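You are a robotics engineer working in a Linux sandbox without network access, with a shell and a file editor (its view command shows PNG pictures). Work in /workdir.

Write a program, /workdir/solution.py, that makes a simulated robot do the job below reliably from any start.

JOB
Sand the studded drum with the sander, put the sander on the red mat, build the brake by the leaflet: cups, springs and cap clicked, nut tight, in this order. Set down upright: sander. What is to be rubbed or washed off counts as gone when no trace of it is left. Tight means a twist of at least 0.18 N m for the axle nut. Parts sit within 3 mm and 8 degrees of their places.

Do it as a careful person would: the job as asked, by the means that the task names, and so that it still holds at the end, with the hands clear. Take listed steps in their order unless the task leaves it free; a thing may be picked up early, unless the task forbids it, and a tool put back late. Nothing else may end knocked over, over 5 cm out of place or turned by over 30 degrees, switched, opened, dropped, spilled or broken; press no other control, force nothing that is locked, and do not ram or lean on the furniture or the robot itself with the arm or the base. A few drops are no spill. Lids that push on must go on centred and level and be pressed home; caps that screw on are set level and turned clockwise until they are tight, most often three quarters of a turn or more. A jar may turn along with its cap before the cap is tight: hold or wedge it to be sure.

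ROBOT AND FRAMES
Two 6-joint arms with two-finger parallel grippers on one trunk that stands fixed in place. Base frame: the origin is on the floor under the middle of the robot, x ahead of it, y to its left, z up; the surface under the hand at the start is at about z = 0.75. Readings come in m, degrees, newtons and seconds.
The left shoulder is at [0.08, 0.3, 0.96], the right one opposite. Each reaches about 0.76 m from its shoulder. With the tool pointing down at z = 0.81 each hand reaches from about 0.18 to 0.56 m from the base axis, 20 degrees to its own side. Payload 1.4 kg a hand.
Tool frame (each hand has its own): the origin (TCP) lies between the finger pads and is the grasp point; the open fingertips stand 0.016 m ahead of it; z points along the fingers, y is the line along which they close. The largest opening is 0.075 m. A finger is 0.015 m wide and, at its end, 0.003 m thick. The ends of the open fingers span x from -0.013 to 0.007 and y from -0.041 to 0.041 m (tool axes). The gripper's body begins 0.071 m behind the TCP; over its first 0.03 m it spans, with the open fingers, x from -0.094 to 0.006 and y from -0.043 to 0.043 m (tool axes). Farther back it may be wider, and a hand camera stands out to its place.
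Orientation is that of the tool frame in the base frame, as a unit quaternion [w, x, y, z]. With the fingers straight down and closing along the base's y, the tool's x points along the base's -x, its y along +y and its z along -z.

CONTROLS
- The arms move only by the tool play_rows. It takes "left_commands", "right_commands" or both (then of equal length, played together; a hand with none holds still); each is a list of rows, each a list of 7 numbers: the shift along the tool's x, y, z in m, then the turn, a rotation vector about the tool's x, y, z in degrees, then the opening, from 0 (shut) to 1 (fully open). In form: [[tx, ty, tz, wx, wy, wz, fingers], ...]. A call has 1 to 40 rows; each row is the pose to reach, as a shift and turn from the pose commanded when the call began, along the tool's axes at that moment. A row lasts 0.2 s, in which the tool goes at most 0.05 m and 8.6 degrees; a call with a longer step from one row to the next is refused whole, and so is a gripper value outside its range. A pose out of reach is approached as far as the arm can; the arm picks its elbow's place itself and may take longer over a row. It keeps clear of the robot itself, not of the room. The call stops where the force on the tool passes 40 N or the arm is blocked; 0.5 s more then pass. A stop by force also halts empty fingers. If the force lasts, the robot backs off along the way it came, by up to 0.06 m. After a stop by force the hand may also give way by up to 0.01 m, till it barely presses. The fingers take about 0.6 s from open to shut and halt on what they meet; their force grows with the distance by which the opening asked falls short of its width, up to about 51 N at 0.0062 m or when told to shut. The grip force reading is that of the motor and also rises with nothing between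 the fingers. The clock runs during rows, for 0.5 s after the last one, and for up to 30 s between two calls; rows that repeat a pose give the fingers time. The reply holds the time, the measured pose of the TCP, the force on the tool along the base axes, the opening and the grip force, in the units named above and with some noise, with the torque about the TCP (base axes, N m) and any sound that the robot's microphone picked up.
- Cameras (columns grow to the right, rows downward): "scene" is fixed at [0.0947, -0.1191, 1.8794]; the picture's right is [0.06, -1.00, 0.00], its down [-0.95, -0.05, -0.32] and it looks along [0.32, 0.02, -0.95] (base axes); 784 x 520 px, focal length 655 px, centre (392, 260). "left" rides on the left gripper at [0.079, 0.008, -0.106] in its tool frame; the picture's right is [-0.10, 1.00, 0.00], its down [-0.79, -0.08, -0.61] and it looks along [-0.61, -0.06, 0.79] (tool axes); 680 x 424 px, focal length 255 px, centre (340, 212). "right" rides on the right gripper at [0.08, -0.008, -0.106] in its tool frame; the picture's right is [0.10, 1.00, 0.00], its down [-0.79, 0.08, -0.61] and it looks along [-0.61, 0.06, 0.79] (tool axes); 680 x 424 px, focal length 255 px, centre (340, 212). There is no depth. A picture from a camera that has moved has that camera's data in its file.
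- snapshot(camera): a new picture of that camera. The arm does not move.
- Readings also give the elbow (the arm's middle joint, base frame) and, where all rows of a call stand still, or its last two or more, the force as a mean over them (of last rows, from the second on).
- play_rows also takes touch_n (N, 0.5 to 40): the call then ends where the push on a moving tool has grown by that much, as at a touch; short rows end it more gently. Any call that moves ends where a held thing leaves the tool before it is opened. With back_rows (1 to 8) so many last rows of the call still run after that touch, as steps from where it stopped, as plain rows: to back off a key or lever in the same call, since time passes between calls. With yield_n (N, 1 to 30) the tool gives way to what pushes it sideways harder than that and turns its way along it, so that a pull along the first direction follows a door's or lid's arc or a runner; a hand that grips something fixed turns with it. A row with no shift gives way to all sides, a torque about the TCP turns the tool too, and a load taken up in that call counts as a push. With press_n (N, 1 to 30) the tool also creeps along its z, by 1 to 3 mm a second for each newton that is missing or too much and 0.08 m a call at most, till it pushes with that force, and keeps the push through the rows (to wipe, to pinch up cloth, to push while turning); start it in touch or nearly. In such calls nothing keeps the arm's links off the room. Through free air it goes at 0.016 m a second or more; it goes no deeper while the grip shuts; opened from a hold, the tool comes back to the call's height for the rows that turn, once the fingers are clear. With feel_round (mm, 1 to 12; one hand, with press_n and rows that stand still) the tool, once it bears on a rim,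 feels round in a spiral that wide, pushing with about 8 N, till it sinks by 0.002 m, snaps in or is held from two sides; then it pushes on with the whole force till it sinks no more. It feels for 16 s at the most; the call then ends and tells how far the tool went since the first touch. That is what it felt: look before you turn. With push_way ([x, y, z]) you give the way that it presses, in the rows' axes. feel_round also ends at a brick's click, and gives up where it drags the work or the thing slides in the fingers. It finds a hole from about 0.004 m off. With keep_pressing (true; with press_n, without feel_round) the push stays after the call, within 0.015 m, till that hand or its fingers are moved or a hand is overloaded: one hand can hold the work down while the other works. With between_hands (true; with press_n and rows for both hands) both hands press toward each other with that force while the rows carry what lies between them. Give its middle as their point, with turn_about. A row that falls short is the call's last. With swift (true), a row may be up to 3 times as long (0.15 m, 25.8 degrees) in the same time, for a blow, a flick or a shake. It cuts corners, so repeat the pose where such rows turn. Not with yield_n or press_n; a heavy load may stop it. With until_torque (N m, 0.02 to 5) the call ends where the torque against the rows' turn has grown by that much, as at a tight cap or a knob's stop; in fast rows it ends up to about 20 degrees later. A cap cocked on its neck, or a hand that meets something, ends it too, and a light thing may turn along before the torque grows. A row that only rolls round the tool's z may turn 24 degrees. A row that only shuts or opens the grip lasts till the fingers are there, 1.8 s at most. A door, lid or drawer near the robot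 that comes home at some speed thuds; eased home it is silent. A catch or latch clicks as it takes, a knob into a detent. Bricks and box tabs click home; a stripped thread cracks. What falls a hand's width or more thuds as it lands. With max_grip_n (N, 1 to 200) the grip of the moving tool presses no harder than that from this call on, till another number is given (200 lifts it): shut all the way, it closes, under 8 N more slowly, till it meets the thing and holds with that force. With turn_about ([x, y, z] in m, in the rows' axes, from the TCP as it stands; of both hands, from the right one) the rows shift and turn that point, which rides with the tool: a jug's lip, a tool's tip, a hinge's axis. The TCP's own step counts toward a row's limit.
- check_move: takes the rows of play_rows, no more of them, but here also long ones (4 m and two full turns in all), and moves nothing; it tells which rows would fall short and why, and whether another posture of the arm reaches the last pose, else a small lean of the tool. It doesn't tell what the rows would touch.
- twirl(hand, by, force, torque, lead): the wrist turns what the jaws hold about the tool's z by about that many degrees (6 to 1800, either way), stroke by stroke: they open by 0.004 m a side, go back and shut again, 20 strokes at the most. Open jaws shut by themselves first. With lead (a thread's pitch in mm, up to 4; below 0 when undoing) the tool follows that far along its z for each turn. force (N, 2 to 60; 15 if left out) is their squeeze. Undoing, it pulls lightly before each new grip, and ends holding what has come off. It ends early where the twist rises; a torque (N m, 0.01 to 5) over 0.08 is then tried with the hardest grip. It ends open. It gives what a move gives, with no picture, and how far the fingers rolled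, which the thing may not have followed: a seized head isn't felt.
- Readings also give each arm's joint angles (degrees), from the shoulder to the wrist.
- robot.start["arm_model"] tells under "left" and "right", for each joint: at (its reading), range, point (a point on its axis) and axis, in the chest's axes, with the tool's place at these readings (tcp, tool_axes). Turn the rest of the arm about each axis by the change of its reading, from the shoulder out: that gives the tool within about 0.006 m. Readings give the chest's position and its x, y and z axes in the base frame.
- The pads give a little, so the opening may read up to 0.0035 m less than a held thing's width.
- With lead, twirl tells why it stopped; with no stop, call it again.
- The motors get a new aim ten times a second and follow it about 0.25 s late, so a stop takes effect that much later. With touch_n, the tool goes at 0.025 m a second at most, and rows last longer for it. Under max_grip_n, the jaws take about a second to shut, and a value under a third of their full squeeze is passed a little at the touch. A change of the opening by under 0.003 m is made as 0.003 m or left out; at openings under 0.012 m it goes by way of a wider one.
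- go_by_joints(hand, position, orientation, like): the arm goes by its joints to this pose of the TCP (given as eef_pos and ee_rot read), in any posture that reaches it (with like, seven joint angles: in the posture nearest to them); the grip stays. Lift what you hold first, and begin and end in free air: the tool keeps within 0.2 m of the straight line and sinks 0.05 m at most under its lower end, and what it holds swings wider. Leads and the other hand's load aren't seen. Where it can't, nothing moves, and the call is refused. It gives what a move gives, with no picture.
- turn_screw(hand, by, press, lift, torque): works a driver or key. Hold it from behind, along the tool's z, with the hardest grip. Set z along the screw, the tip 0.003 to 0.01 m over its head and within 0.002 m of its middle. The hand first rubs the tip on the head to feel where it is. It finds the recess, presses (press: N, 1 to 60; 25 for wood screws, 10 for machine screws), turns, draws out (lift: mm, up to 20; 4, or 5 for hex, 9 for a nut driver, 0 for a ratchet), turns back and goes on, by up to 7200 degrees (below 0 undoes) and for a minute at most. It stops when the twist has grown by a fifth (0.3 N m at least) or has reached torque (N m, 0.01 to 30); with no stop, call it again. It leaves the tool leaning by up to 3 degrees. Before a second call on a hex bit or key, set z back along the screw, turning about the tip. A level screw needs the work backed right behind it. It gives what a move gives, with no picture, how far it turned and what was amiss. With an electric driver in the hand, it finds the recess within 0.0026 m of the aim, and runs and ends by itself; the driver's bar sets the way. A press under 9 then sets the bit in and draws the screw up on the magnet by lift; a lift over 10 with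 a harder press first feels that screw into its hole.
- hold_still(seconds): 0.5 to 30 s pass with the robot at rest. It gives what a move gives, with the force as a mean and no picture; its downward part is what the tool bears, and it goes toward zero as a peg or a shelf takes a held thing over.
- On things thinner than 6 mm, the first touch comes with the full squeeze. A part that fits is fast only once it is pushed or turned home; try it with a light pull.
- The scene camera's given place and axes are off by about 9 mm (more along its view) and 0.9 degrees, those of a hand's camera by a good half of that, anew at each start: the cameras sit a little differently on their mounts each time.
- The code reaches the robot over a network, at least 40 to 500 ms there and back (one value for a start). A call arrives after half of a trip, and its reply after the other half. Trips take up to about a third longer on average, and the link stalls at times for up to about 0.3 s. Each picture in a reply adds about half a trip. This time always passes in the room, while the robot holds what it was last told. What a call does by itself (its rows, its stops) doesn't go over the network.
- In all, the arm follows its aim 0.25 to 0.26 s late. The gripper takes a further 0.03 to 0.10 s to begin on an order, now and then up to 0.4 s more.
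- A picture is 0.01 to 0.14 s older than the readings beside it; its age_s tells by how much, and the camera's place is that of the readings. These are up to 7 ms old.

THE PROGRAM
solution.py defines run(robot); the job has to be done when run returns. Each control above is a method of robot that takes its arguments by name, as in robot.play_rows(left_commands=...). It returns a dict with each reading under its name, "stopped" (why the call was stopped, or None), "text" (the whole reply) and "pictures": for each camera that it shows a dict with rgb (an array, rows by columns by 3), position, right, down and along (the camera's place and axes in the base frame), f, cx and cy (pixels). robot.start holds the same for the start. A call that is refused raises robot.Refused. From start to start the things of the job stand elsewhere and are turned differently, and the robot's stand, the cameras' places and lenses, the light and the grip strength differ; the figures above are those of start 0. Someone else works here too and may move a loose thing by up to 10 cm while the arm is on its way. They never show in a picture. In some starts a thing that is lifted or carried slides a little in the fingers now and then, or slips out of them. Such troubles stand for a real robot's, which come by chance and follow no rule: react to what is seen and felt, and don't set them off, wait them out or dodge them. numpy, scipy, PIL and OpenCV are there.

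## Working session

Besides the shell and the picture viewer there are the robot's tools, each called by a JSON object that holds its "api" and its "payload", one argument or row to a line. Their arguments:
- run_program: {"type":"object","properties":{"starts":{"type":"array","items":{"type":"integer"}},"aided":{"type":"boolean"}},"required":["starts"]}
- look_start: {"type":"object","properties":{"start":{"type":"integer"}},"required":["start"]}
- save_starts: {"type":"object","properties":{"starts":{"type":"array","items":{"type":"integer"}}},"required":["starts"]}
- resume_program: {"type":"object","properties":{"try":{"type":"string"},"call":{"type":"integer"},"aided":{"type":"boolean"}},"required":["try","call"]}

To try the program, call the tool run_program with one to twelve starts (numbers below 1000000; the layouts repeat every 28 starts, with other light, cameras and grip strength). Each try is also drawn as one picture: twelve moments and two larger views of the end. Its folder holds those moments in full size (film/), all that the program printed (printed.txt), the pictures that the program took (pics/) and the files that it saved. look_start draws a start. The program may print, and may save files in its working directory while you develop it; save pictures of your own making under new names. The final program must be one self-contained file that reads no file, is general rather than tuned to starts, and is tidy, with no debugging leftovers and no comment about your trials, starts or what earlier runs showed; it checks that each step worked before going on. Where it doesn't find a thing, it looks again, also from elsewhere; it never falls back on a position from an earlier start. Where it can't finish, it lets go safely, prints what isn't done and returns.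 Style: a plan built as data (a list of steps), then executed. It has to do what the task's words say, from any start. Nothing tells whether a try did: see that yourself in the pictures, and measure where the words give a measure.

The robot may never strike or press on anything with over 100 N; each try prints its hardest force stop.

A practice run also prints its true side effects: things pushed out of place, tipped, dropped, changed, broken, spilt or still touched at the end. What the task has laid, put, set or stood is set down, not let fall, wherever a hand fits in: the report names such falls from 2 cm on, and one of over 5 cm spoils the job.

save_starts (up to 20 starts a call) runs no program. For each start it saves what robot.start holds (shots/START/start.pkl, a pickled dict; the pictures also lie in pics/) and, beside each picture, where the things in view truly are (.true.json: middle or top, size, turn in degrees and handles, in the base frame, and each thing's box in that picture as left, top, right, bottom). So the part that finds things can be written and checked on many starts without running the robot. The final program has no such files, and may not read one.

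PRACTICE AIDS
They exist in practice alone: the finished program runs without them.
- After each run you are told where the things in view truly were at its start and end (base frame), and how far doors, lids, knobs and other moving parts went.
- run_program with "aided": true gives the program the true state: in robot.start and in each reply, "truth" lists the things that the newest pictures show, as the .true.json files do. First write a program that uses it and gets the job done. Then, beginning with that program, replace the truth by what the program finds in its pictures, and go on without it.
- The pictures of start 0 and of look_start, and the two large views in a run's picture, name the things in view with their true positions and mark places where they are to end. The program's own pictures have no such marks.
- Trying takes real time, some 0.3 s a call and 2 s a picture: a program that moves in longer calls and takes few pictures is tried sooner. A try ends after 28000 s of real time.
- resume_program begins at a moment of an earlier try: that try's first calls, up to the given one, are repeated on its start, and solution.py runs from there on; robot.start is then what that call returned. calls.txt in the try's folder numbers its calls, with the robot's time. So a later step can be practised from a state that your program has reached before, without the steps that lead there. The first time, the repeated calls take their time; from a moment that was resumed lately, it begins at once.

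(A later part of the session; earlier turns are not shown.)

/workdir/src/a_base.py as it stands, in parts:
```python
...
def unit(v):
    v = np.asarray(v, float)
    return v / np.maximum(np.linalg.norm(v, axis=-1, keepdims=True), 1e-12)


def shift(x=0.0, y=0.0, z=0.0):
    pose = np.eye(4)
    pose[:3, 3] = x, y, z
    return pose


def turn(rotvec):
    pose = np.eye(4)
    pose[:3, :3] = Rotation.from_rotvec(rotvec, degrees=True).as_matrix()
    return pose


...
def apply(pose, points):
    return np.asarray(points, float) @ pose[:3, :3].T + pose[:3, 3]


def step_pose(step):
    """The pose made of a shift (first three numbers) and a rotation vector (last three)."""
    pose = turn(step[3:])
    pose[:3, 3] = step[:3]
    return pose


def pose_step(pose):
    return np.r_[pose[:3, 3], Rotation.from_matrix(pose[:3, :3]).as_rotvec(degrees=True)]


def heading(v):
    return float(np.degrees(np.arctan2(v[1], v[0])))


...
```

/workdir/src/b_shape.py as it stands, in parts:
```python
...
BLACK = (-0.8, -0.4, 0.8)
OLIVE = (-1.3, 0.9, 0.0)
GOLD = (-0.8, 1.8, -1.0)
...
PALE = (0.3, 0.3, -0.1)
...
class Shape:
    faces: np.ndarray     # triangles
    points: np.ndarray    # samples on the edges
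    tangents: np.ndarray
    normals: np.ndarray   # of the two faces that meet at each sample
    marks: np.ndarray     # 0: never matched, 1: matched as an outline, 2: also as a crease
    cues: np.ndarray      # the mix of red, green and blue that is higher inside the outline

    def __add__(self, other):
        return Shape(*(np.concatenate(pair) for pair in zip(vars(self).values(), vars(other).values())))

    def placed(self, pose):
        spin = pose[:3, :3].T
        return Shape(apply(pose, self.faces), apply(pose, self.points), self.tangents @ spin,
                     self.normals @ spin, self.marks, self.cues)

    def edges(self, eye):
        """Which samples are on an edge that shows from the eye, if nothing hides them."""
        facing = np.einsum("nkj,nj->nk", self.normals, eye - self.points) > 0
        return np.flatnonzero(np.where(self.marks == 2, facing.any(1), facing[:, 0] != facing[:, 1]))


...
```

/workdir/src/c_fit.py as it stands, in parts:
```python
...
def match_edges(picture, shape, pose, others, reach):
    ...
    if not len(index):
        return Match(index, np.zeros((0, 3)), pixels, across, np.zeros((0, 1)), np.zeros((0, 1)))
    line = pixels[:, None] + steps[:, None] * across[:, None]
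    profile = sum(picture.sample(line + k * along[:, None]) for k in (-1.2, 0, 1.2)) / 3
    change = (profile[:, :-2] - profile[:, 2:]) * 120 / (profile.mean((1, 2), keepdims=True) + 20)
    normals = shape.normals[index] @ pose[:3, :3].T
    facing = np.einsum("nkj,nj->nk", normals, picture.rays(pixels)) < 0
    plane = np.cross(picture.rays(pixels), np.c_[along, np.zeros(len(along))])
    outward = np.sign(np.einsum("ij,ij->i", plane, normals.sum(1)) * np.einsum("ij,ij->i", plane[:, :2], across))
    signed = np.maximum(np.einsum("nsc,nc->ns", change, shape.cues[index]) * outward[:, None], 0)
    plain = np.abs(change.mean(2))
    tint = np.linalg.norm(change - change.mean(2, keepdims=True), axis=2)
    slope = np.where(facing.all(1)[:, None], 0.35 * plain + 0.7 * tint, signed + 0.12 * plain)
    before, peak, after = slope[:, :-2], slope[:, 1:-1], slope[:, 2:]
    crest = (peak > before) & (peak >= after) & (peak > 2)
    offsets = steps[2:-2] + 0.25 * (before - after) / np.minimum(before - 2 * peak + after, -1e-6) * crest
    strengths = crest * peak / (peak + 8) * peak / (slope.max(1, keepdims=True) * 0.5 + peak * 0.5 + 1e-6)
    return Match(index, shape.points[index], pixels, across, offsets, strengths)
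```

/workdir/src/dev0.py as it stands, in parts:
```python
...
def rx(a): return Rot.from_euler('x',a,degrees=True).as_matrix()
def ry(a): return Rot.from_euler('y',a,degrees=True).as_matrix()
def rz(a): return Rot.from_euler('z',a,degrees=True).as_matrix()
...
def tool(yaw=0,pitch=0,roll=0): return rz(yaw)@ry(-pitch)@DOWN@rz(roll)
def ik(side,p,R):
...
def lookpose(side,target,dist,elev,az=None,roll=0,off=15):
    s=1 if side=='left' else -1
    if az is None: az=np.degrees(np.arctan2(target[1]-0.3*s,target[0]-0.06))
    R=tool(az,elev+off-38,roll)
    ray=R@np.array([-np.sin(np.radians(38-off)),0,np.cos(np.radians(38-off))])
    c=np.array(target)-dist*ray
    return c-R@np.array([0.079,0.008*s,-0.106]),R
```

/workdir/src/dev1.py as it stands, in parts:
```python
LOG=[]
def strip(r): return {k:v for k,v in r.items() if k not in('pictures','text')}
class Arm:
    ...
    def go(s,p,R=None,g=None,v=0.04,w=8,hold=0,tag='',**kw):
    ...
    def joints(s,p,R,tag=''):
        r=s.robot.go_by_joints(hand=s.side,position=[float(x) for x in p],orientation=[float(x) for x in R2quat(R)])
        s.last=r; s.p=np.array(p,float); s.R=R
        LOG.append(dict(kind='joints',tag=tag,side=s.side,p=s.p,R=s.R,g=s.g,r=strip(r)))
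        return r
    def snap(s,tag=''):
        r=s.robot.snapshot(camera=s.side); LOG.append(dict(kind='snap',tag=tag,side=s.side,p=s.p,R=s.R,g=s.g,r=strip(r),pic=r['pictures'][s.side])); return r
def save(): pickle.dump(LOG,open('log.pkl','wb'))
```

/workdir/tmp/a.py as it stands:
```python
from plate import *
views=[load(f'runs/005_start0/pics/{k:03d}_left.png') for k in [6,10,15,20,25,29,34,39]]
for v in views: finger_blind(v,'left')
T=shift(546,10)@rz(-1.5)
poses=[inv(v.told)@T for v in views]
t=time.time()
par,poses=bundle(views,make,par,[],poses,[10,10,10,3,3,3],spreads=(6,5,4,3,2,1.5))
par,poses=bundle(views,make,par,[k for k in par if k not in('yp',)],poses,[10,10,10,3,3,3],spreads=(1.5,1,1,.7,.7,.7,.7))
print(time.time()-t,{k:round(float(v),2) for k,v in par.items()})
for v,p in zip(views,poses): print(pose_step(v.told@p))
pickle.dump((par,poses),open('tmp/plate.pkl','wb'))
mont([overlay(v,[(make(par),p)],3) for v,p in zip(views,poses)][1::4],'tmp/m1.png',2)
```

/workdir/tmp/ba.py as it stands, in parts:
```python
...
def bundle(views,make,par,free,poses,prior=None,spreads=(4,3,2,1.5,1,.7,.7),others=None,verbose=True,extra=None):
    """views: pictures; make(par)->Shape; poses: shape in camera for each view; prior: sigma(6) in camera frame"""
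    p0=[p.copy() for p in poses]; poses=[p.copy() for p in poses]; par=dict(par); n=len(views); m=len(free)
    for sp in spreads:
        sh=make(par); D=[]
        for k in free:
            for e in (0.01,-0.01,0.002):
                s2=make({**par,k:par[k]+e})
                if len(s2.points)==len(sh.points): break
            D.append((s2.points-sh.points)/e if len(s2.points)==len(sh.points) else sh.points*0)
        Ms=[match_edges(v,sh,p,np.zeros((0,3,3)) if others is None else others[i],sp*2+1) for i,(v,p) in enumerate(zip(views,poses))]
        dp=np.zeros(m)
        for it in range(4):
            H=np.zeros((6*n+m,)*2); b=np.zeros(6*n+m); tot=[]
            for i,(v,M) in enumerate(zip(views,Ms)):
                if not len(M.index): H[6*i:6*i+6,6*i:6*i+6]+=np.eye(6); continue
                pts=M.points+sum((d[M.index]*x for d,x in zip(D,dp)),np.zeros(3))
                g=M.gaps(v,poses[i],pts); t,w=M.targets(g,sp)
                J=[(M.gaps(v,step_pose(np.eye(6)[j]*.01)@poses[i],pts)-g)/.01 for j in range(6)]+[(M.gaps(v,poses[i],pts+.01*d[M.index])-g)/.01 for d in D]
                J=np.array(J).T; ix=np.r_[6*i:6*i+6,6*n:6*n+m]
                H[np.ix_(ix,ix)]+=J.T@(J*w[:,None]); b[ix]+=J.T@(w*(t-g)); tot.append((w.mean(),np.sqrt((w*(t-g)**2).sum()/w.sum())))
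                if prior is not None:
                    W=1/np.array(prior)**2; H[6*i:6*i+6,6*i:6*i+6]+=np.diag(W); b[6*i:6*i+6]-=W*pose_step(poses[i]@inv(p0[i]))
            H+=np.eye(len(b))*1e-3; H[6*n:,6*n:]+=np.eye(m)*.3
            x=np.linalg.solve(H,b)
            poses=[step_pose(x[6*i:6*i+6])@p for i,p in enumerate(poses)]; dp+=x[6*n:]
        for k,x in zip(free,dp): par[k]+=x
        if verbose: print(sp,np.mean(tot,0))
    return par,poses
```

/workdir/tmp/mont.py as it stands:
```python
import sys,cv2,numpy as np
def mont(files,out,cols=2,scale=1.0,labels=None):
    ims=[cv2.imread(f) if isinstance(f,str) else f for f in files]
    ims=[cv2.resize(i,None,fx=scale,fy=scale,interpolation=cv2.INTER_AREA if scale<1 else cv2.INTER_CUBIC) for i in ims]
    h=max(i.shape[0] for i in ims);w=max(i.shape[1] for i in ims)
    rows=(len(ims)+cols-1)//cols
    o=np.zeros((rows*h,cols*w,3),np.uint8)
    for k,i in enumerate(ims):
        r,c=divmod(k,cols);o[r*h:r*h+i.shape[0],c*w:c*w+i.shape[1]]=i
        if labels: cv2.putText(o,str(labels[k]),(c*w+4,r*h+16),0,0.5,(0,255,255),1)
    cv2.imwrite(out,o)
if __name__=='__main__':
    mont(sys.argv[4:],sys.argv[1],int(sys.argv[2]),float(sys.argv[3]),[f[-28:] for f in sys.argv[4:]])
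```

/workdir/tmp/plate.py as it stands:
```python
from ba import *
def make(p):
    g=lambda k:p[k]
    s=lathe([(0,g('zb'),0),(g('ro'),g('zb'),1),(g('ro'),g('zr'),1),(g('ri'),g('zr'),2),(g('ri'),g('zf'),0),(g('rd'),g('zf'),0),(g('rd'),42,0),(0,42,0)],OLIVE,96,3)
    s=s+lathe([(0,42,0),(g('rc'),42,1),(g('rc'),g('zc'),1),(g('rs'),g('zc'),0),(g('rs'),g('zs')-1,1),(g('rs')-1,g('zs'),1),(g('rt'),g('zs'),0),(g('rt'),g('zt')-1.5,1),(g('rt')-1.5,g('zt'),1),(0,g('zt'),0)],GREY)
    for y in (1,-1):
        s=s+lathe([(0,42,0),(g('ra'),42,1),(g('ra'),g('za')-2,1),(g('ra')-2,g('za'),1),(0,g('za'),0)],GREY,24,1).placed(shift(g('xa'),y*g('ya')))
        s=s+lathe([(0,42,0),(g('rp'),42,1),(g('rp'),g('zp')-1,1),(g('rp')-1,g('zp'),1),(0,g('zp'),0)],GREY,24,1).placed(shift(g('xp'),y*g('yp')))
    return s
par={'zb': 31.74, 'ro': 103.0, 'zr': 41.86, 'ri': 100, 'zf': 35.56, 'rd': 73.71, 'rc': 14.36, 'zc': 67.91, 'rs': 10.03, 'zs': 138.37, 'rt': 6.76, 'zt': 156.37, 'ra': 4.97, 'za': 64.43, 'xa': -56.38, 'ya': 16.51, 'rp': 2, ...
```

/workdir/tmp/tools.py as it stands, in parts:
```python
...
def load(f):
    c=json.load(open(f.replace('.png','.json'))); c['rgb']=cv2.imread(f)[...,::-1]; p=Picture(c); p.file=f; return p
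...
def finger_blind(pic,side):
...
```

View /workdir/tmp/m1.png

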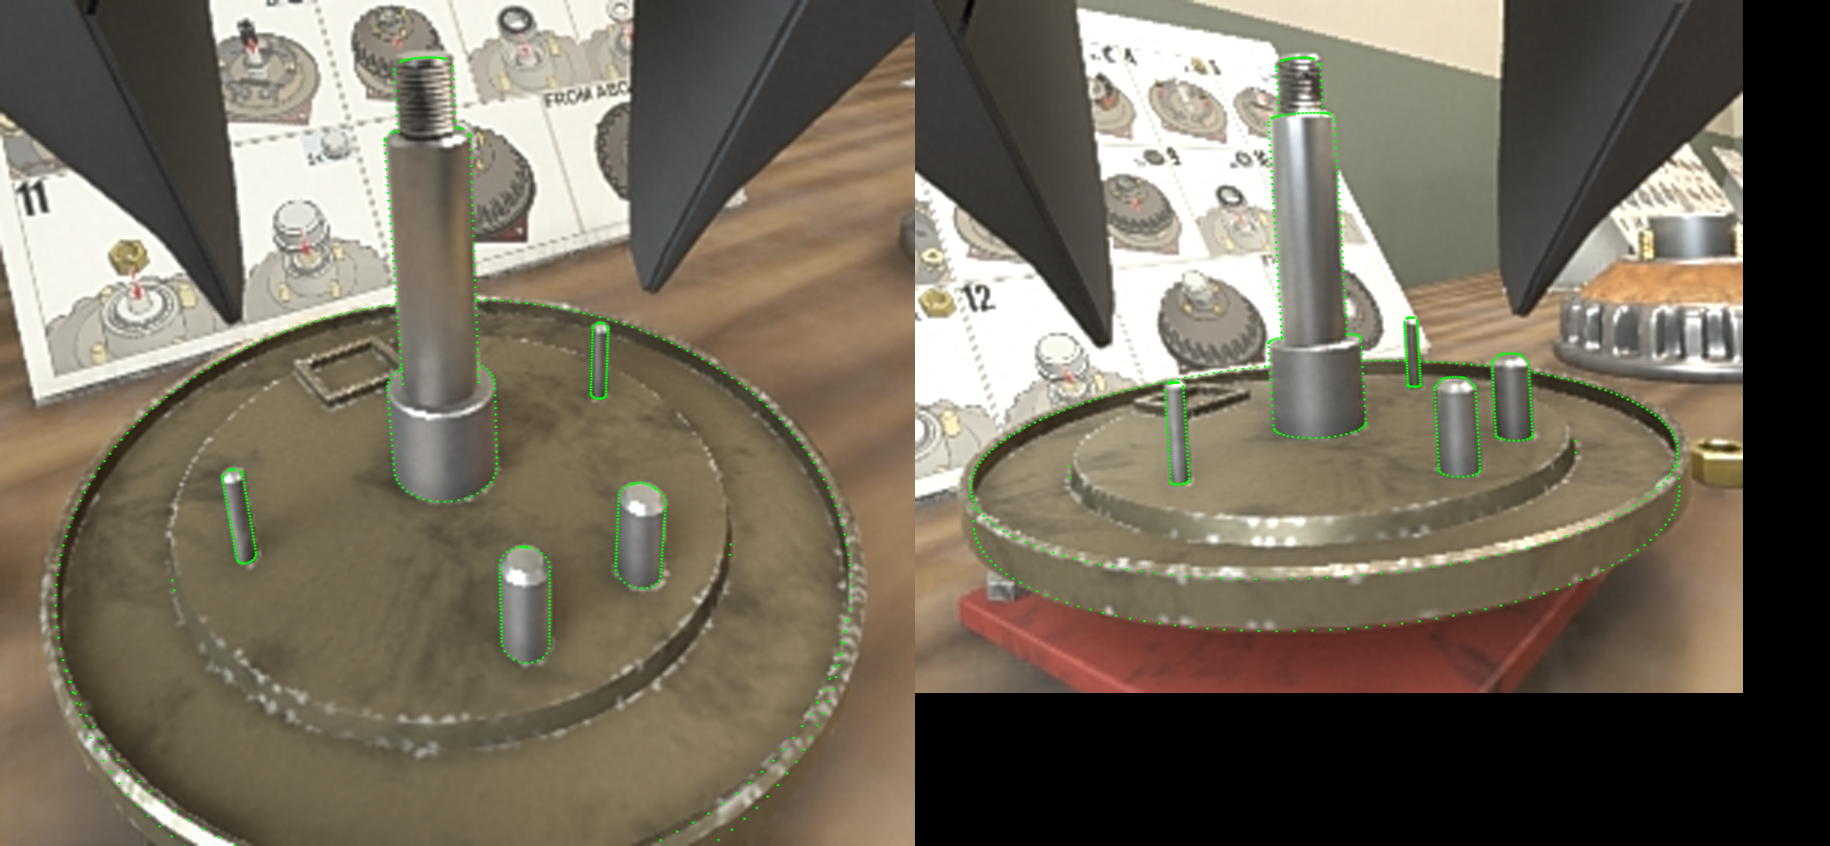

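```bash
cd /workdir; python3 - <<'E'
s=open('src/b_shape.py').read()
s=s.replace("OLIVE = (-1.3, 0.9, 0.0)","OLIVE = (-1.8, 2.1, -0.2)")
s=s.replace("# 0: never matched, 1: matched as an outline, 2: also as a crease","# matched 0: never, 1: as an outline, 2: also as a crease, 3: as the edge of a bright top")
s=s.replace("self.marks == 2","self.marks >= 2")
open('src/b_shape.py','w').write(s)
s=open('src/c_fit.py').read()
a=s.index("    outward = np.sign("); b=s.index("    before, peak")
s=s[:a]+'''    bright = shape.marks[index] == 3
    side = np.where(bright[:, None], shape.normals[index].sum(1) * [1, 1, 0] @ pose[:3, :3].T, normals.sum(1))
    outward = np.sign(np.einsum("ij,ij->i", plane, side) * np.einsum("ij,ij->i", plane[:, :2], across))
    cues = np.where(bright[:, None], PALE, shape.cues[index]) * outward[:, None]
    signed = np.maximum(np.einsum("nsc,nc->ns", change, cues), 0)
    plain = np.abs(change.mean(2))
    tint = np.linalg.norm(change - change.mean(2, keepdims=True), axis=2)
    slope = np.where((facing.all(1) & ~bright)[:, None], 0.35 * plain + 0.7 * tint, signed + 0.1 * plain)
'''+s[b:]
open('src/c_fit.py','w').write(s)
E
sed -i "s/(g('ri'),g('zr'),2)/(g('ri'),g('zr'),3)/" tmp/plate.py; python3 tmp/a.py | tail -10
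cat > tmp/run1.py <<'E'
LIM=np.array([[-148,173],[-88,118],[20,170],[-85,85],[5,175],[-112,112]])
def okq(q): return q is not None and (q>LIM[:,0]).all() and (q<LIM[:,1]).all()
def run(robot):
    tr={t['name']:t for t in robot.start['truth']}
    w=tr['axle washer']; PL=np.array(w['centre'])+rz(w['yaw']+90)@[0.183,0.023,0.03]
    LOG.append(dict(kind='start',r=strip(robot.start),PL=PL))
    rng=np.random.default_rng(int(PL[1]*1e4)%1000)
    for side in ['left','right']:
        A=Arm(robot,side); s=1 if side=='left' else -1
        home=(A.p.copy(),A.R.copy())
        A.go(A.p+[0,0,0.08])
        az0=np.degrees(np.arctan2(PL[1]-0.3*s,PL[0]-0.06))
        n=0
        for it in range(5000):
            p,R=lookpose(side,PL,rng.uniform(0.2,0.36),rng.uniform(25,75),az0+rng.uniform(-50,50),rng.uniform(-30,30),rng.uniform(8,22))
            R=R@rz(rng.uniform(-25,25))
            q=ik(side,p,R)
            if not okq(q) or p[0]>0.6 or p[2]<0.865 or (p[2]<0.94 and np.linalg.norm(p[:2]-PL[:2])<0.07): continue
            if not okq(ik(side,[p[0],p[1],max(p[2],0.94)],R)) or p[1]*s<-0.1: continue
            try:
                if A.p[2]<0.94: A.go([A.p[0],A.p[1],0.94])
                A.go([p[0],p[1],max(p[2],0.94)],R,g=[1,1,0.5,0.25,0][n%5])
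                r=A.go(p,R,hold=1)
                if r['stopped']: print(r['stopped']); A.joints(p,R)
            except robot.Refused as e: print(e); continue
            A.snap('cal'); n+=1
            if n%4==0:
                A.go(p+[0,0,0.015]+rng.normal(size=3)*0.005,R@Rot.from_rotvec(rng.normal(size=3)*3,degrees=True).as_matrix(),hold=1); A.snap('cal')
            if n>=24: break
        A.go([A.p[0],A.p[1],max(A.p[2],0.94)])
        A.go(home[0]+[0,0,0.08],home[1],g=1)
    save()
E
cat src/dev0.py src/dev1.py tmp/run1.py > solution.py
```

```text
0.7 [0.67 0.38]
3.8388988971710205 {'zb': 33.61, 'ro': 102.82, 'zr': 42.74, 'ri': 99.83, 'zf': 35.49, 'rd': 73.51, 'rc': 14.34, 'zc': 68.53, 'rs': 10.17, 'zs': 137.53, 'rt': 6.76, 'zt': 156.49, 'ra': 5.03, 'za': 64.35, 'xa': -56.51, 'ya': 16.47, 'rp': 2.3, 'zp': 66.75, 'xp': 0.22, 'yp': 57.77}
[548.72   6.75  -0.56  -1.58  -0.7   -2.28]
[550.06   7.66   0.2   -0.85  -0.67  -2.39]
[549.29   8.07  -0.92  -1.48  -0.65  -2.14]
[549.14   7.35   1.39  -2.18  -1.48  -1.87]
[550.69   6.96   3.75  -0.31  -1.1   -2.21]
[550.64   8.41   6.85  -0.3   -2.24  -2.11]
[548.35   8.3   -2.43  -1.52   0.41  -2.06]
[548.3    8.53   3.73  -2.43  -2.45  -1.12]
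```

{"api": "run_program", "payload": {
  "starts": [0,3,20,11],
  "aided": true
}}

```text
start 0: the program ran to its end; ended at 238 s after 201 calls; force stops 0; side effects: none; picture: runs/007_start0/film.png
truly, at the start (base frame, m): sander middle [0.367, -0.126, 0.768], turned -90.0 degrees; studded drum middle [0.523, -0.371, 0.798], turned 101.0 degrees; red mat top [0.36, -0.32, 0.755], turned -90.0 degrees; wheel cylinder middle [0.629, 0.152, 0.763], turned 180.0 degrees; relined shoe middle [0.464, 0.366, 0.764], turned 89.0 degrees; wheel bearing middle [0.477, 0.453, 0.756], turned 87.0 degrees; relined shoe middle [0.465, 0.161, 0.764], turned -76.0 degrees; wheel bearing middle [0.388, -0.208, 0.756], turned 142.0 degrees; spacer tube middle [0.457, 0.276, 0.772], turned 149.0 degrees; axle washer middle [0.365, -0.015, 0.763], turned -90.0 degrees; hold-down cup middle [0.32, 0.405, 0.756], turned -104.0 degrees; hold-down cup middle [0.343, 0.332, 0.756], turned -99.0 degrees; return spring middle [0.555, 0.267, 0.754], turned -125.0 degrees; return spring middle [0.724, 0.267, 0.754], turned -31.0 degrees; axle nut middle [0.465, -0.121, 0.756], turned -44.0 degrees; dust cap middle [0.601, 0.418, 0.765], turned -26.0 degrees
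truly, at the end (base frame, m): sander middle [0.367, -0.126, 0.768], turned -90.0 degrees; studded drum middle [0.523, -0.371, 0.798], turned 101.0 degrees; red mat top [0.36, -0.32, 0.755], turned -90.0 degrees; wheel cylinder middle [0.629, 0.152, 0.763], turned 180.0 degrees; relined shoe middle [0.464, 0.366, 0.764], turned 89.0 degrees; wheel bearing middle [0.477, 0.453, 0.756], turned 87.0 degrees; relined shoe middle [0.465, 0.161, 0.764], turned -76.0 degrees; wheel bearing middle [0.388, -0.208, 0.756], turned 142.0 degrees; spacer tube middle [0.457, 0.276, 0.772], turned 149.0 degrees; axle washer middle [0.365, -0.015, 0.763], turned -90.0 degrees; hold-down cup middle [0.32, 0.405, 0.756], turned -104.0 degrees; hold-down cup middle [0.343, 0.332, 0.756], turned -99.0 degrees; return spring middle [0.555, 0.267, 0.754], turned -125.0 degrees; return spring middle [0.724, 0.267, 0.754], turned -31.0 degrees; axle nut middle [0.465, -0.121, 0.756], turned -44.0 degrees; dust cap middle [0.601, 0.418, 0.765], turned -26.0 degrees

start 3: the program ran to its end; ended at 246 s after 206 calls; force stops 0; side effects: none; picture: runs/007_start3/film.png
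truly, at the start (base frame, m): sander middle [0.309, 0.084, 0.768], turned 87.0 degrees; studded drum middle [0.5, -0.048, 0.798], turned 147.0 degrees; red mat top [0.31, -0.12, 0.755], turned -90.0 degrees; wheel cylinder middle [0.509, 0.333, 0.763], turned -20.0 degrees; relined shoe middle [0.441, 0.582, 0.764], turned 89.0 degrees; wheel bearing middle [0.313, 0.341, 0.756], turned -170.0 degrees; relined shoe middle [0.429, 0.457, 0.764], turned -84.0 degrees; wheel bearing middle [0.396, 0.377, 0.756], turned -172.0 degrees; spacer tube middle [0.253, 0.275, 0.772], turned -36.0 degrees; axle washer middle [0.315, 0.185, 0.763], turned -90.0 degrees; hold-down cup middle [0.337, 0.534, 0.756], turned 82.0 degrees; hold-down cup middle [0.274, 0.476, 0.756], turned -118.0 degrees; return spring middle [0.596, 0.339, 0.754], turned -1.0 degrees; return spring middle [0.599, 0.506, 0.754], turned -13.0 degrees; axle nut middle [0.258, 0.131, 0.756], turned -68.0 degrees; dust cap middle [0.565, 0.577, 0.765], turned 91.0 degrees
truly, at the end (base frame, m): sander middle [0.309, 0.084, 0.768], turned 87.0 degrees; studded drum middle [0.5, -0.048, 0.798], turned 147.0 degrees; red mat top [0.31, -0.12, 0.755], turned -90.0 degrees; wheel cylinder middle [0.509, 0.333, 0.763], turned -20.0 degrees; relined shoe middle [0.441, 0.582, 0.764], turned 89.0 degrees; wheel bearing middle [0.313, 0.341, 0.756], turned -170.0 degrees; relined shoe middle [0.429, 0.457, 0.764], turned -84.0 degrees; wheel bearing middle [0.396, 0.377, 0.756], turned -172.0 degrees; spacer tube middle [0.253, 0.275, 0.772], turned -36.0 degrees; axle washer middle [0.315, 0.185, 0.763], turned -90.0 degrees; hold-down cup middle [0.337, 0.534, 0.756], turned 82.0 degrees; hold-down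 cup middle [0.274, 0.476, 0.756], turned -118.0 degrees; return spring middle [0.596, 0.339, 0.754], turned -1.0 degrees; return spring middle [0.599, 0.506, 0.754], turned -13.0 degrees; axle nut middle [0.258, 0.131, 0.756], turned -68.0 degrees; dust cap middle [0.565, 0.577, 0.765], turned 91.0 degrees

start 20: the program ran to its end; ended at 294 s after 204 calls; force stops 0; side effects: none; picture: runs/007_start20/film.png
truly, at the start (base frame, m): sander middle [0.311, -0.297, 0.768], turned -95.0 degrees; studded drum middle [0.481, -0.335, 0.798], turned 92.0 degrees; wheel cylinder middle [0.649, 0.342, 0.763], turned 163.0 degrees; relined shoe middle [0.468, 0.269, 0.764], turned 99.0 degrees; wheel bearing middle [0.508, 0.182, 0.756], turned 14.0 degrees; relined shoe middle [0.393, 0.103, 0.764], turned 36.0 degrees; wheel bearing middle [0.356, -0.19, 0.756], turned -146.0 degrees; spacer tube middle [0.367, -0.011, 0.772], turned 38.0 degrees; axle washer middle [0.315, -0.115, 0.763], turned -90.0 degrees; hold-down cup middle [0.325, 0.318, 0.756], turned 105.0 degrees; hold-down cup middle [0.355, 0.207, 0.756], turned -148.0 degrees; return spring middle [0.557, 0.06, 0.754], turned 135.0 degrees; return spring middle [0.595, 0.12, 0.762], turned -90.0 degrees; axle nut middle [0.447, -0.207, 0.756], turned 17.0 degrees; dust cap middle [0.716, 0.249, 0.765], turned -67.0 degrees; cork-lined disc middle [0.405, -0.65, 0.819], turned 0.0 degrees
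truly, at the end (base frame, m): sander middle [0.311, -0.297, 0.768], turned -95.0 degrees; studded drum middle [0.481, -0.335, 0.798], turned 92.0 degrees; red mat top [0.31, -0.42, 0.755], turned -90.0 degrees; wheel cylinder middle [0.649, 0.342, 0.763], turned 163.0 degrees; relined shoe middle [0.468, 0.269, 0.764], turned 99.0 degrees; wheel bearing middle [0.508, 0.182, 0.756], turned 14.0 degrees; relined shoe middle [0.393, 0.103, 0.764], turned 36.0 degrees; wheel bearing middle [0.356, -0.19, 0.756], turned -146.0 degrees; spacer tube middle [0.367, -0.011, 0.772], turned 38.0 degrees; axle washer middle [0.315, -0.115, 0.763], turned -90.0 degrees; hold-down cup middle [0.325, 0.318, 0.756], turned 105.0 degrees; hold-down cup middle [0.355, 0.207, 0.756], turned -148.0 degrees; return spring middle [0.557, 0.06, 0.754], turned 135.0 degrees; return spring middle [0.595, 0.12, 0.762], turned -90.0 degrees; axle nut middle [0.447, -0.207, 0.756], turned 17.0 degrees; dust cap middle [0.716, 0.249, 0.765], turned -67.0 degrees

start 11: the program ran to its end; ended at 251 s after 203 calls; force stops 0; side effects: none; picture: runs/007_start11/film.png
truly, at the start (base frame, m): sander middle [0.303, -0.164, 0.768], turned 72.0 degrees; studded drum middle [0.463, -0.282, 0.798], turned 15.0 degrees; red mat top [0.31, -0.32, 0.755], turned -90.0 degrees; wheel cylinder middle [0.39, 0.173, 0.763], turned 35.0 degrees; relined shoe middle [0.436, 0.403, 0.764], turned 92.0 degrees; wheel bearing middle [0.298, 0.224, 0.756], turned -130.0 degrees; relined shoe middle [0.422, 0.261, 0.764], turned -89.0 degrees; wheel bearing middle [0.31, 0.131, 0.756], turned -16.0 degrees; spacer tube middle [0.374, -0.06, 0.772], turned 21.0 degrees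; axle washer middle [0.315, -0.015, 0.763], turned -90.0 degrees; hold-down cup middle [0.279, 0.388, 0.756], turned 13.0 degrees; hold-down cup middle [0.368, 0.336, 0.756], turned 126.0 degrees; return spring middle [0.597, 0.32, 0.754], turned -168.0 degrees; return spring middle [0.6, 0.106, 0.754], turned 71.0 degrees; axle nut middle [0.387, -0.115, 0.756], turned -12.0 degrees; dust cap middle [0.689, 0.398, 0.765], turned -70.0 degrees
truly, at the end (base frame, m): sander middle [0.303, -0.164, 0.768], turned 72.0 degrees; studded drum middle [0.463, -0.282, 0.798], turned 15.0 degrees; red mat top [0.31, -0.32, 0.755], turned -90.0 degrees; wheel cylinder middle [0.39, 0.173, 0.763], turned 35.0 degrees; relined shoe middle [0.436, 0.403, 0.764], turned 92.0 degrees; wheel bearing middle [0.298, 0.224, 0.756], turned -130.0 degrees; relined shoe middle [0.422, 0.261, 0.764], turned -89.0 degrees; wheel bearing middle [0.31, 0.131, 0.756], turned -16.0 degrees; spacer tube middle [0.374, -0.06, 0.772], turned 21.0 degrees; axle washer middle [0.315, -0.015, 0.763], turned -90.0 degrees; hold-down cup middle [0.279, 0.388, 0.756], turned 13.0 degrees; hold-down cup middle [0.368, 0.336, 0.756], turned 126.0 degrees; return spring middle [0.597, 0.32, 0.754], turned -168.0 degrees; return spring middle [0.6, 0.106, 0.754], turned 71.0 degrees; axle nut middle [0.387, -0.115, 0.756], turned -12.0 degrees; dust cap middle [0.689, 0.398, 0.765], turned -70.0 degrees
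```

```bash
cd /workdir; cat > src/c_fit.py <<'E'

# ---------------------------------------------------------------------------------------------
# Pictures, and the matching of shapes to the edges in them.
# ---------------------------------------------------------------------------------------------

NO_FACES = np.zeros((0, 3, 3))
COARSE = (5, 3, 2, 1.3, 0.9, 0.7)
FINE = (2, 1.3, 0.9, 0.7)


class Picture:
    """A picture with its lens; `told` is the camera's pose as the robot gives it."""

    def __init__(self, data):
        self.rgb = np.ascontiguousarray(data["rgb"])
        self.smooth = cv2.GaussianBlur(self.rgb.astype(np.float32), (0, 0), 0.6)
        self.focal, self.centre = data["f"], np.array([data["cx"] - 0.5, data["cy"] - 0.5])
        self.size = np.array(self.rgb.shape[1::-1])
        self.told = np.eye(4)
        self.told[:3, :3] = Rotation.from_matrix(np.c_[data["right"], data["down"], data["along"]]).as_matrix()
        self.told[:3, 3] = np.array(data["position"]) * 1000 - BENCH
        self.blind = np.zeros(self.rgb.shape[:2], np.uint8)

    def project(self, points):
        """Pixels of points that are given in the camera's frame."""
        return points[..., :2] / np.maximum(points[..., 2:], 1.0) * self.focal + self.centre

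    def rays(self, pixels):
        flat = (np.asarray(pixels, float) - self.centre) / self.focal
        return np.concatenate([flat, np.ones_like(flat[..., :1])], -1)

    def open_at(self, pixels, margin=3):
        inside = (pixels > margin).all(-1) & (pixels < self.size - 1 - margin).all(-1)
        column, row = np.moveaxis(np.clip(np.round(pixels), 0, self.size - 1).astype(int), -1, 0)
        return inside & (self.blind[row, column] == 0)

    def shows(self, points):
        return (points[..., 2] > 20) & self.open_at(self.project(points))

    def sample(self, pixels, image=None):
        grid = np.asarray(pixels, np.float32)
        return cv2.remap(self.smooth if image is None else image, grid[..., 0], grid[..., 1],
                         cv2.INTER_LINEAR, borderMode=cv2.BORDER_REPLICATE)


def hidden(points, faces, slack=2.0):
    """Which points lie behind one of the triangles; all in the camera's frame."""
    normal = np.cross(faces[:, 1] - faces[:, 0], faces[:, 2] - faces[:, 0])
    offset = np.einsum("ij,ij->i", normal, faces[:, 0])
    front = offset < -1e-6
    faces, normal, offset = faces[front], normal[front], offset[front]
    out = np.zeros(len(points), bool)
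    if len(faces) and len(points):
        rays = unit(points).astype(np.float32)
        within = np.ones((len(points), len(faces)), bool)
        for k in range(3):
            within &= rays @ unit(np.cross(faces[:, k], faces[:, (k + 1) % 3])).T.astype(np.float32) <= 1e-7
        i, j = np.nonzero(within)
        depth = offset[j] / np.minimum(np.einsum("ij,ij->i", rays[i], normal[j]), -1e-9)
        out[i[depth < np.linalg.norm(points[i], axis=1) - slack]] = True
    return out


class Outline:
    """The edge samples of a shape that a picture shows. pose: the shape in the camera's frame."""

    def __init__(self, picture, shape, pose, others=NO_FACES):
        index = shape.edges(inv(pose)[:3, 3])
        index = index[picture.shows(apply(pose, shape.points[index]))]
        index = index[~hidden(apply(pose, shape.points[index]), apply(pose, shape.faces), 2.5)]
        points = apply(pose, shape.points[index])
        pixels = picture.project(points)
        along = picture.project(points + 0.1 * shape.tangents[index] @ pose[:3, :3].T) - pixels
        keep = np.linalg.norm(along, axis=1) * points[:, 2] > 0.02 * picture.focal
        along = unit(along)
        across = along[:, ::-1] * [1, -1]
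        for side in (-1.5, 1.5):
            keep &= ~hidden(picture.rays(pixels + side * across) * points[:, 2:], others)
        self.picture, self.index = picture, index[keep]
        self.points, self.pixels = shape.points[self.index], pixels[keep]
        self.along, self.across = along[keep], across[keep]
        rays, normals = picture.rays(self.pixels), shape.normals[self.index]
        bright = shape.marks[self.index] == 3
        self.crease = (np.einsum("nkj,nj->nk", normals, rays @ pose[:3, :3]) < 0).all(1) & ~bright
        away = normals.sum(1) * np.where(bright[:, None], [1, 1, 0], 1) @ pose[:3, :3].T
        plane = np.cross(rays, np.c_[self.along, np.zeros(len(rays))])
        outward = np.sign(np.einsum("ij,ij->i", plane, away) * np.einsum("ij,ij->i", plane[:, :2], self.across))
        self.cues = np.where(bright[:, None], PALE, shape.cues[self.index]) * outward[:, None]

    def contrast(self, change):
        """How much each change of colour across a sample looks like that sample's edge."""
        signed = np.maximum(np.einsum("nsc,nc->ns", change, self.cues), 0)
        plain = np.abs(change.mean(2))
        tint = np.linalg.norm(change - change.mean(2, keepdims=True), axis=2)
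        return np.where(self.crease[:, None], 0.35 * plain + 0.7 * tint, signed + 0.1 * plain)

    def search(self, reach):
        """Finds the picture's edges within reach across each sample."""
        steps = np.arange(-reach - 1.0, reach + 1.01, 0.5)
        self.offsets = self.strengths = np.zeros((0, 1))
        if len(self.index):
            line = self.pixels[:, None] + steps[:, None] * self.across[:, None]
            profile = sum(self.picture.sample(line + k * self.along[:, None]) for k in (-1.2, 0, 1.2)) / 3
            slope = self.contrast((profile[:, :-2] - profile[:, 2:]) * 120 / (profile.mean((1, 2), keepdims=True) + 20))
            before, peak, after = slope[:, :-2], slope[:, 1:-1], slope[:, 2:]
            crest = (peak > before) & (peak >= after) & (peak > 2)
            self.offsets = steps[2:-2] + 0.25 * (before - after) / np.minimum(before - 2 * peak + after, -1e-6) * crest
            self.strengths = crest * peak / (peak + 8) * 2 * peak / (slope.max(1, keepdims=True) + peak + 1e-6)
        return self

    def gaps(self, pose, points=None):
        moved = self.picture.project(apply(pose, self.points if points is None else points))
        return np.einsum("ij,ij->i", moved - self.pixels, self.across)

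    def targets(self, gaps, spread):
        """For each sample the offset that it is drawn to, and how much it counts."""
        belief = self.strengths * np.exp(-0.5 * ((self.offsets - gaps[:, None]) / spread) ** 2)
        total = belief.sum(1)
        return (belief * self.offsets).sum(1) / (total + 1e-12), total / (total + 0.15)

    def slopes(self, pose):
        """The change of each gap with a small step of the shape in its own frame."""
        seen = apply(pose, self.points)
        pull = np.c_[self.across, -np.einsum("ij,ij->i", self.across, seen[:, :2]) / seen[:, 2]]
        pull = pull * self.picture.focal / seen[:, 2:] @ pose[:3, :3]
        return np.c_[pull, np.radians(np.cross(self.points, pull))]

    def slide(self, reach, stride=2.0):
        """The shift in pixels at which the whole outline fits best, and how well."""
        if not len(self.index):
            return np.zeros(2), 0.0
        steps = np.arange(-reach, reach + 0.1, stride)
        shifts = np.stack(np.meshgrid(steps, steps), -1).reshape(-1, 2)
        image = cv2.GaussianBlur(self.picture.smooth, (0, 0), stride * 0.5)
        at = self.pixels[:, None] + shifts
        inner, outer = (self.picture.sample(at + k * stride * self.across[:, None], image) for k in (-1, 1))
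        slope = self.contrast((inner - outer) * 120 / ((inner + outer).mean(2, keepdims=True) / 2 + 20))
        scores = np.where(self.picture.open_at(at), slope / (slope + 15), 0.15).mean(0)
        return shifts[scores.argmax()], float(scores.max())


@dataclass
class Sight:
    """A shape in a picture; pose maps the unknowns of a fit to its pose in the camera's frame."""
    picture: Picture
    shape: Shape
    pose: object
    used: bool = True
    count: int = 0
    score: float = 0.0
    weight: np.ndarray = field(default_factory=lambda: np.zeros((6, 6)))


def fit(sights, sigma, spreads=COARSE, start=None):
    """The unknowns that best lay the shapes on their pictures, and their covariance.

    sigma: how far each unknown is expected to be from zero."""
    sigma = np.asarray(sigma, float)
    x = np.zeros(len(sigma)) if start is None else np.array(start, float)
    used = [sight for sight in sights if sight.used]
    for spread in spreads:
        faces = [apply(sight.pose(x), sight.shape.faces) for sight in sights]
        outlines, chains = [], []
        for sight in used:
            others = [f for s, f in zip(sights, faces) if s.picture is sight.picture and s is not sight]
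            pose = sight.pose(x)
            outline = Outline(sight.picture, sight.shape, pose, np.concatenate([NO_FACES] + others))
            outlines.append(outline.search(2 * spread + 1))
            change = np.array([inv(pose) @ sight.pose(x + 0.01 * e) for e in np.eye(len(x))]) / 0.01
            chains.append(np.c_[change[:, :3, 3], np.degrees(change[:, [2, 0, 1], [1, 2, 0]])].T)
        for _ in range(4):
            normal, right = np.diag(sigma ** -2), -x / sigma ** 2
            for sight, outline, chain in zip(used, outlines, chains):
                pose = sight.pose(x)
                gaps, slopes = outline.gaps(pose), outline.slopes(pose)
                targets, weights = outline.targets(gaps, spread)
                sight.count, sight.score = len(gaps), weights.sum() / max(len(gaps), 1)
                weights = weights / (1 + spread) ** 2 * 2
                sight.weight = slopes.T @ (slopes * weights[:, None])
                normal += chain.T @ sight.weight @ chain
                right += chain.T @ (slopes.T @ (weights * (targets - gaps)))
            x += np.linalg.solve(normal, right)
    return x, np.linalg.inv(normal)

E
sed -i 's/Ms=\[match_edges(v,sh,p,np.zeros((0,3,3)) if others is None else others\[i\],sp\*2+1)/Ms=[Outline(v,sh,p,NO_FACES if others is None else others[i]).search(sp*2+1)/; s/M.gaps(v,/M.gaps(/g' tmp/ba.py
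cat > tmp/a.py <<'E'
from plate import *
par=pickle.load(open('tmp/plate.pkl','rb'))[0]; sh=make(par)
out={}
for s in [0,3,20,11]:
    L=pickle.load(open(f'runs/007_start{s}/log.pkl','rb')); PL=L[0]['PL']*1000; T=shift(PL[0],PL[1],0)
    res=[]
    for k,l in enumerate(L):
        if l['kind']!='snap': continue
        v=Picture(l['pic']); finger_blind(v,l['side'])
        if l['g']<1: cv2.fillPoly(v.blind,[np.array([[260,165],[420,165],[470,424],[210,424]])],1)
        best=None
        for yaw in ([0] if len(res)>4 else [-8,0,8]):
            P=inv(v.told)@T@rz(yaw)
            d,sc=Outline(v,sh,P).slide(36,3); P0=turn(np.degrees([-d[1]/255,d[0]/255,0]))@P
            S=Sight(v,sh,lambda x:P0@shift(0,0,50)@step_pose(x)@shift(0,0,-50)); x,C=fit([S],[15,15,15,5,5,8],(6,4)+COARSE)
            if best is None or S.score>best[0]: best=(S.score,S.pose(x),S.weight,S.count)
        res.append(dict(side=l['side'],told=v.told,P=best[1],W=best[2],score=best[0],count=best[3],r=L[k-1]['r'],cmd=(l['p'],l['R']),k=k,g=l['g']))
        if len(res)==5:
            st=np.median([pose_step(r['told']@r['P']) for r in res],0); T=shift(st[0],st[1],0)@rz(st[5])
    out[s]=res
    print(s,PL,np.array([r['score'] for r in res]))
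    for side in ['left','right']:
        a=np.array([pose_step(r['told']@r['P']) for r in res if r['side']==side and r['score']>.5]); print(side,len(a),np.median(a,0),a.std(0))
pickle.dump(out,open('tmp/cal.pkl','wb'))
E
time python3 tmp/a.py
```

```text
0 [548.   8. 793.] [0.69 0.63 0.75 0.71 0.71 0.72 0.71 0.67 0.74 0.75 0.72 0.65 0.68 0.7  0.69 0.7  0.74 0.71 0.7  0.71 0.69 0.62 0.71 0.73 0.73 0.68 0.71 0.72 0.72 0.71 0.62 0.29 0.55 0.65 0.65 0.62 0.67 0.61 0.66
 0.65 0.62 0.7  0.64 0.67 0.67 0.6  0.3  0.65 0.67 0.67 0.67 0.68 0.63 0.66 0.66 0.61 0.59 0.67 0.67 0.67]
left 30 [550.49   4.05   0.88  -1.33  -1.11  -2.  ] [1.13 2.31 3.9  0.55 1.1  0.25]
right 28 [554.31  21.7   -6.26   2.25   3.46  -5.9 ] [5.15 8.09 2.7  1.21 1.57 1.02]
3 [498. 208. 793.] [0.71 0.64 0.74 0.67 0.69 0.73 0.72 0.69 0.72 0.73 0.72 0.63 0.66 0.7  0.7  0.69 0.62 0.73 0.71 0.7  0.68 0.72 0.74 0.69 0.68 0.65 0.61 0.72 0.66 0.66 0.68 0.67 0.71 0.5  0.63 0.68 0.65 0.64 0.72
 0.74 0.49 0.68 0.62 0.68 0.67 0.65 0.7  0.53 0.5  0.5  0.67 0.63 0.67 0.7  0.69 0.68 0.64 0.68 0.65 0.66]
left 30 [503.56 220.55   1.33   0.72  -2.26  -1.98] [2.9  1.79 2.07 0.63 0.47 0.42]
right 28 [491.99 215.98  -9.66   0.44   3.4   -1.96] [3.04 3.49 2.42 1.18 0.88 0.41]
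20 [498. -92. 793.] [0.66 0.68 0.7  0.71 0.7  0.7  0.72 0.72 0.71 0.7  0.72 0.65 0.71 0.69 0.66 0.71 0.71 0.69 0.66 0.66 0.72 0.7  0.71 0.7  0.72 0.66 0.71 0.66 0.71 0.71 0.52 0.63 0.53 0.63 0.61 0.64 0.59 0.59 0.6
 0.59 0.59 0.64 0.58 0.63 0.6  0.67 0.65 0.47 0.6  0.56 0.59 0.7  0.64 0.59 0.59 0.64 0.48 0.65 0.6  0.58]
left 30 [505.83 -94.07  13.25  -2.79  -1.55   0.73] [3.52 3.2  3.47 0.67 0.43 0.24]
right 28 [492.27 -80.08  -8.6    0.47   1.31  -0.15] [2.29 2.88 1.59 0.24 0.23 0.44]
11 [498.   8. 793.] [0.71 0.66 0.76 0.72 0.72 0.72 0.74 0.72 0.76 0.77 0.72 0.65 0.71 0.73 0.73 0.71 0.67 0.74 0.76 0.76 0.72 0.72 0.69 0.73 0.73 0.7  0.75 0.72 0.68 0.68 0.57 0.69 0.69 0.62 0.63 0.59 0.68 0.66 0.6
 0.59 0.58 0.65 0.66 0.65 0.65 0.69 0.72 0.68 0.67 0.66 0.68 0.71 0.63 0.6  0.61 0.68 0.67 0.57 0.68 0.68]
left 30 [496.8   19.33 -11.77   1.2    1.34  -1.8 ] [4.9  5.08 2.11 0.7  0.23 0.29]
right 30 [492.78  13.15 -23.84  -1.8    3.72   1.33] [7.99 9.05 4.08 1.03 0.26 0.77]
real	0m41.110s
user	1m19.258s
sys	0m1.618s
```

```bash
cd /workdir; cat > src/d_kin.py <<'E'

# ---------------------------------------------------------------------------------------------
# The arms' kinematics. Joints: base, shoulder, elbow, wrist pitch, wrist swing, roll.
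# ---------------------------------------------------------------------------------------------

SIDES = {"left": 1, "right": -1}
UPPER_ARM, FOREARM, FOREARM_BEND, WRIST = 264.0, 252.3, 13.78, 74.0
TCP_FROM_WRIST = np.array([44.0, 0.0, 166.4])


def shoulder(side):
    return np.array([60.0, 300.0 * SIDES[side], 210.0])


def link_poses(side, joints):
    """The poses of the six links, each with its origin on its joint's axis, and of the tool."""
    s = SIDES[side]
    steps = (shift(*shoulder(side)) @ rz(-s * joints[0]), shift(20) @ ry(joints[1]),
             shift(z=UPPER_ARM) @ ry(joints[2] - FOREARM_BEND), shift(z=FOREARM) @ ry(joints[3] + FOREARM_BEND),
             shift(z=WRIST) @ rx(s * (90 - joints[4])), rz(-s * joints[5]), shift(*TCP_FROM_WRIST))
    return list(itertools.accumulate(steps, np.matmul))


def forward(side, joints):
    return link_poses(side, joints)[-1]


def inverse(side, pose):
    """The joint angles for a pose of the tool, elbow up; None where the arm is too short."""
    s = SIDES[side]
    wrist = apply(pose, -TCP_FROM_WRIST) - shoulder(side)
    base = heading(wrist)
    local = rz(-base) @ pose
    pitch = heading(local[[2, 0], 2]) % 360
    local = ry(-pitch) @ local
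    swing = heading([local[2, 2], -local[1, 2]])
    roll = heading((rx(-swing) @ local)[:2, 0])
    out = np.hypot(*wrist[:2]) - 20 - WRIST * np.sin(np.radians(pitch))
    up = wrist[2] - WRIST * np.cos(np.radians(pitch))
    cosine = (out ** 2 + up ** 2 - UPPER_ARM ** 2 - FOREARM ** 2) / (2 * UPPER_ARM * FOREARM)
    if abs(cosine) > 1:
        return None
    upper = heading([up, out]) - heading([UPPER_ARM + FOREARM * cosine, FOREARM * np.sqrt(1 - cosine ** 2)])
    elbow = np.degrees(np.arccos(cosine)) + FOREARM_BEND
    return np.array([-s * base, upper, elbow, pitch - upper - elbow, 90 - s * swing, -s * roll])

E
cat >> tmp/tools.py <<'E'
def read_pose(r,side):
    q=r[side+'_ee_rot']; T=np.eye(4); T[:3,:3]=Rotation.from_quat([*q[1:],q[0]]).as_matrix(); T[:3,3]=np.array(r[side+'_eef_pos'])*1000-BENCH; return T
E
cat > tmp/a.py <<'E'
from tools import *
out=pickle.load(open('tmp/cal.pkl','rb'))
np.set_printoptions(precision=3)
MOUNT={}
for side in SIDES:
    m=np.array([pose_step(inv(read_pose(r['r'],side))@r['told']) for s in out for r in out[s] if r['side']==side]); print(side,m.mean(0),m.std(0)); MOUNT[side]=step_pose(m.mean(0))
np.set_printoptions(precision=2)
def torque(side,q):
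    Ls=link_poses(side,q); s=SIDES[side]
    ax=[-s*Ls[0][:3,2],Ls[1][:3,1],Ls[2][:3,1],Ls[3][:3,1],-s*Ls[4][:3,0],-s*Ls[5][:3,2]]
    ms=[(1,1.2,[0,0,132]),(2,0.8,[0,0,130]),(3,0.4,[-20,0,50]),(4,0.4,[0,0,20]),(5,0.7,[10,0,80])]
    t=np.zeros(6)
    for j in range(6):
        for k,m,c in ms:
            if k>=j: t[j]+=ax[j]@np.cross(apply(Ls[k],c)-Ls[j][:3,3],[0,0,-9.81*m])/1000
    return t
for s in out:
    res=[r for r in out[s] if r['score']>.52]
    for r in res:
        r['q']=inverse(r['side'],r['told']@inv(MOUNT[r['side']])); r['t']=torque(r['side'],r['q'])
        C=np.eye(4);C[:3,:3]=r['cmd'][1];C[:3,3]=r['cmd'][0]*1000-BENCH; r['e']=inverse(r['side'],C)-r['q']
    st=np.median([pose_step(r['told']@r['P']) for r in res],0)
    for name,use in [('off',[1,0,0,0]),('off+flex',[1,1,0,0]),('off+flex+sign',[1,1,1,0]),('off+flex+lash',[1,1,0,1])]:
        def errs(x):
            T=shift(st[0]+x[0],st[1]+x[1],x[3])@rz(st[5]+x[2]); E=[]
            for r in res:
                y=x[4:].reshape(2,5,6)[0 if r['side']=='left' else 1]
                cam=forward(r['side'],r['q']+y[1]+use[1]*y[2]*r['t']+use[2]*y[3]*np.tanh(r['t']/0.05)+use[3]*y[4]*np.tanh(r['e']/.3))@MOUNT[r['side']]@step_pose(y[0])
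                E.append(pose_step(shift(0,0,-60)@inv(r['P'])@inv(cam)@T@shift(0,0,60)))
            return np.array(E)
        sig=np.r_[50,50,10,10,np.tile(np.r_[[4]*3,[.5]*3,[3]*6,[1]*6,[1]*6,[1]*6],2)]
        sol=least_squares(lambda x:np.r_[(errs(x)/[.5,.5,.5,.25,.25,.25]).ravel(),x/sig],np.zeros(64),loss='soft_l1',max_nfev=12)
        E=errs(sol.x); print(s,name,np.sqrt((E**2).mean(0)),np.median(abs(E),0)*1.48,sol.x[:4]+[st[0],st[1],st[5],0])
        if use[1] and not use[3]:
            for y in sol.x[4:].reshape(2,5,6): print('    ',*y[:3+use[2]])
E
export OMP_NUM_THREADS=1; time python3 tmp/a.py
```

```text
left [  79.543    8.188 -105.439  -28.441  -31.365   91.755] [0.58  0.642 0.399 0.074 0.074 0.053]
right [  79.938   -7.802 -106.363  -30.57   -27.713   81.102] [0.355 0.532 0.279 0.075 0.07  0.059]Traceback (most recent call last):
  File "/workdir/tmp/a.py", line 21, in <module>
    C=np.eye(4);C[:3,:3]=r['cmd'][1];C[:3,3]=r['cmd'][0]*1000-BENCH; r['e']=inverse(r['side'],C)-r['q']
                                                                            ~~~~~~~~~~~~~~~~~~~~^~~~~~~
TypeError: unsupported operand type(s) for -: 'NoneType' and 'float'

real	0m0.629s
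user	0m0.530s
sys	0m0.067s
```

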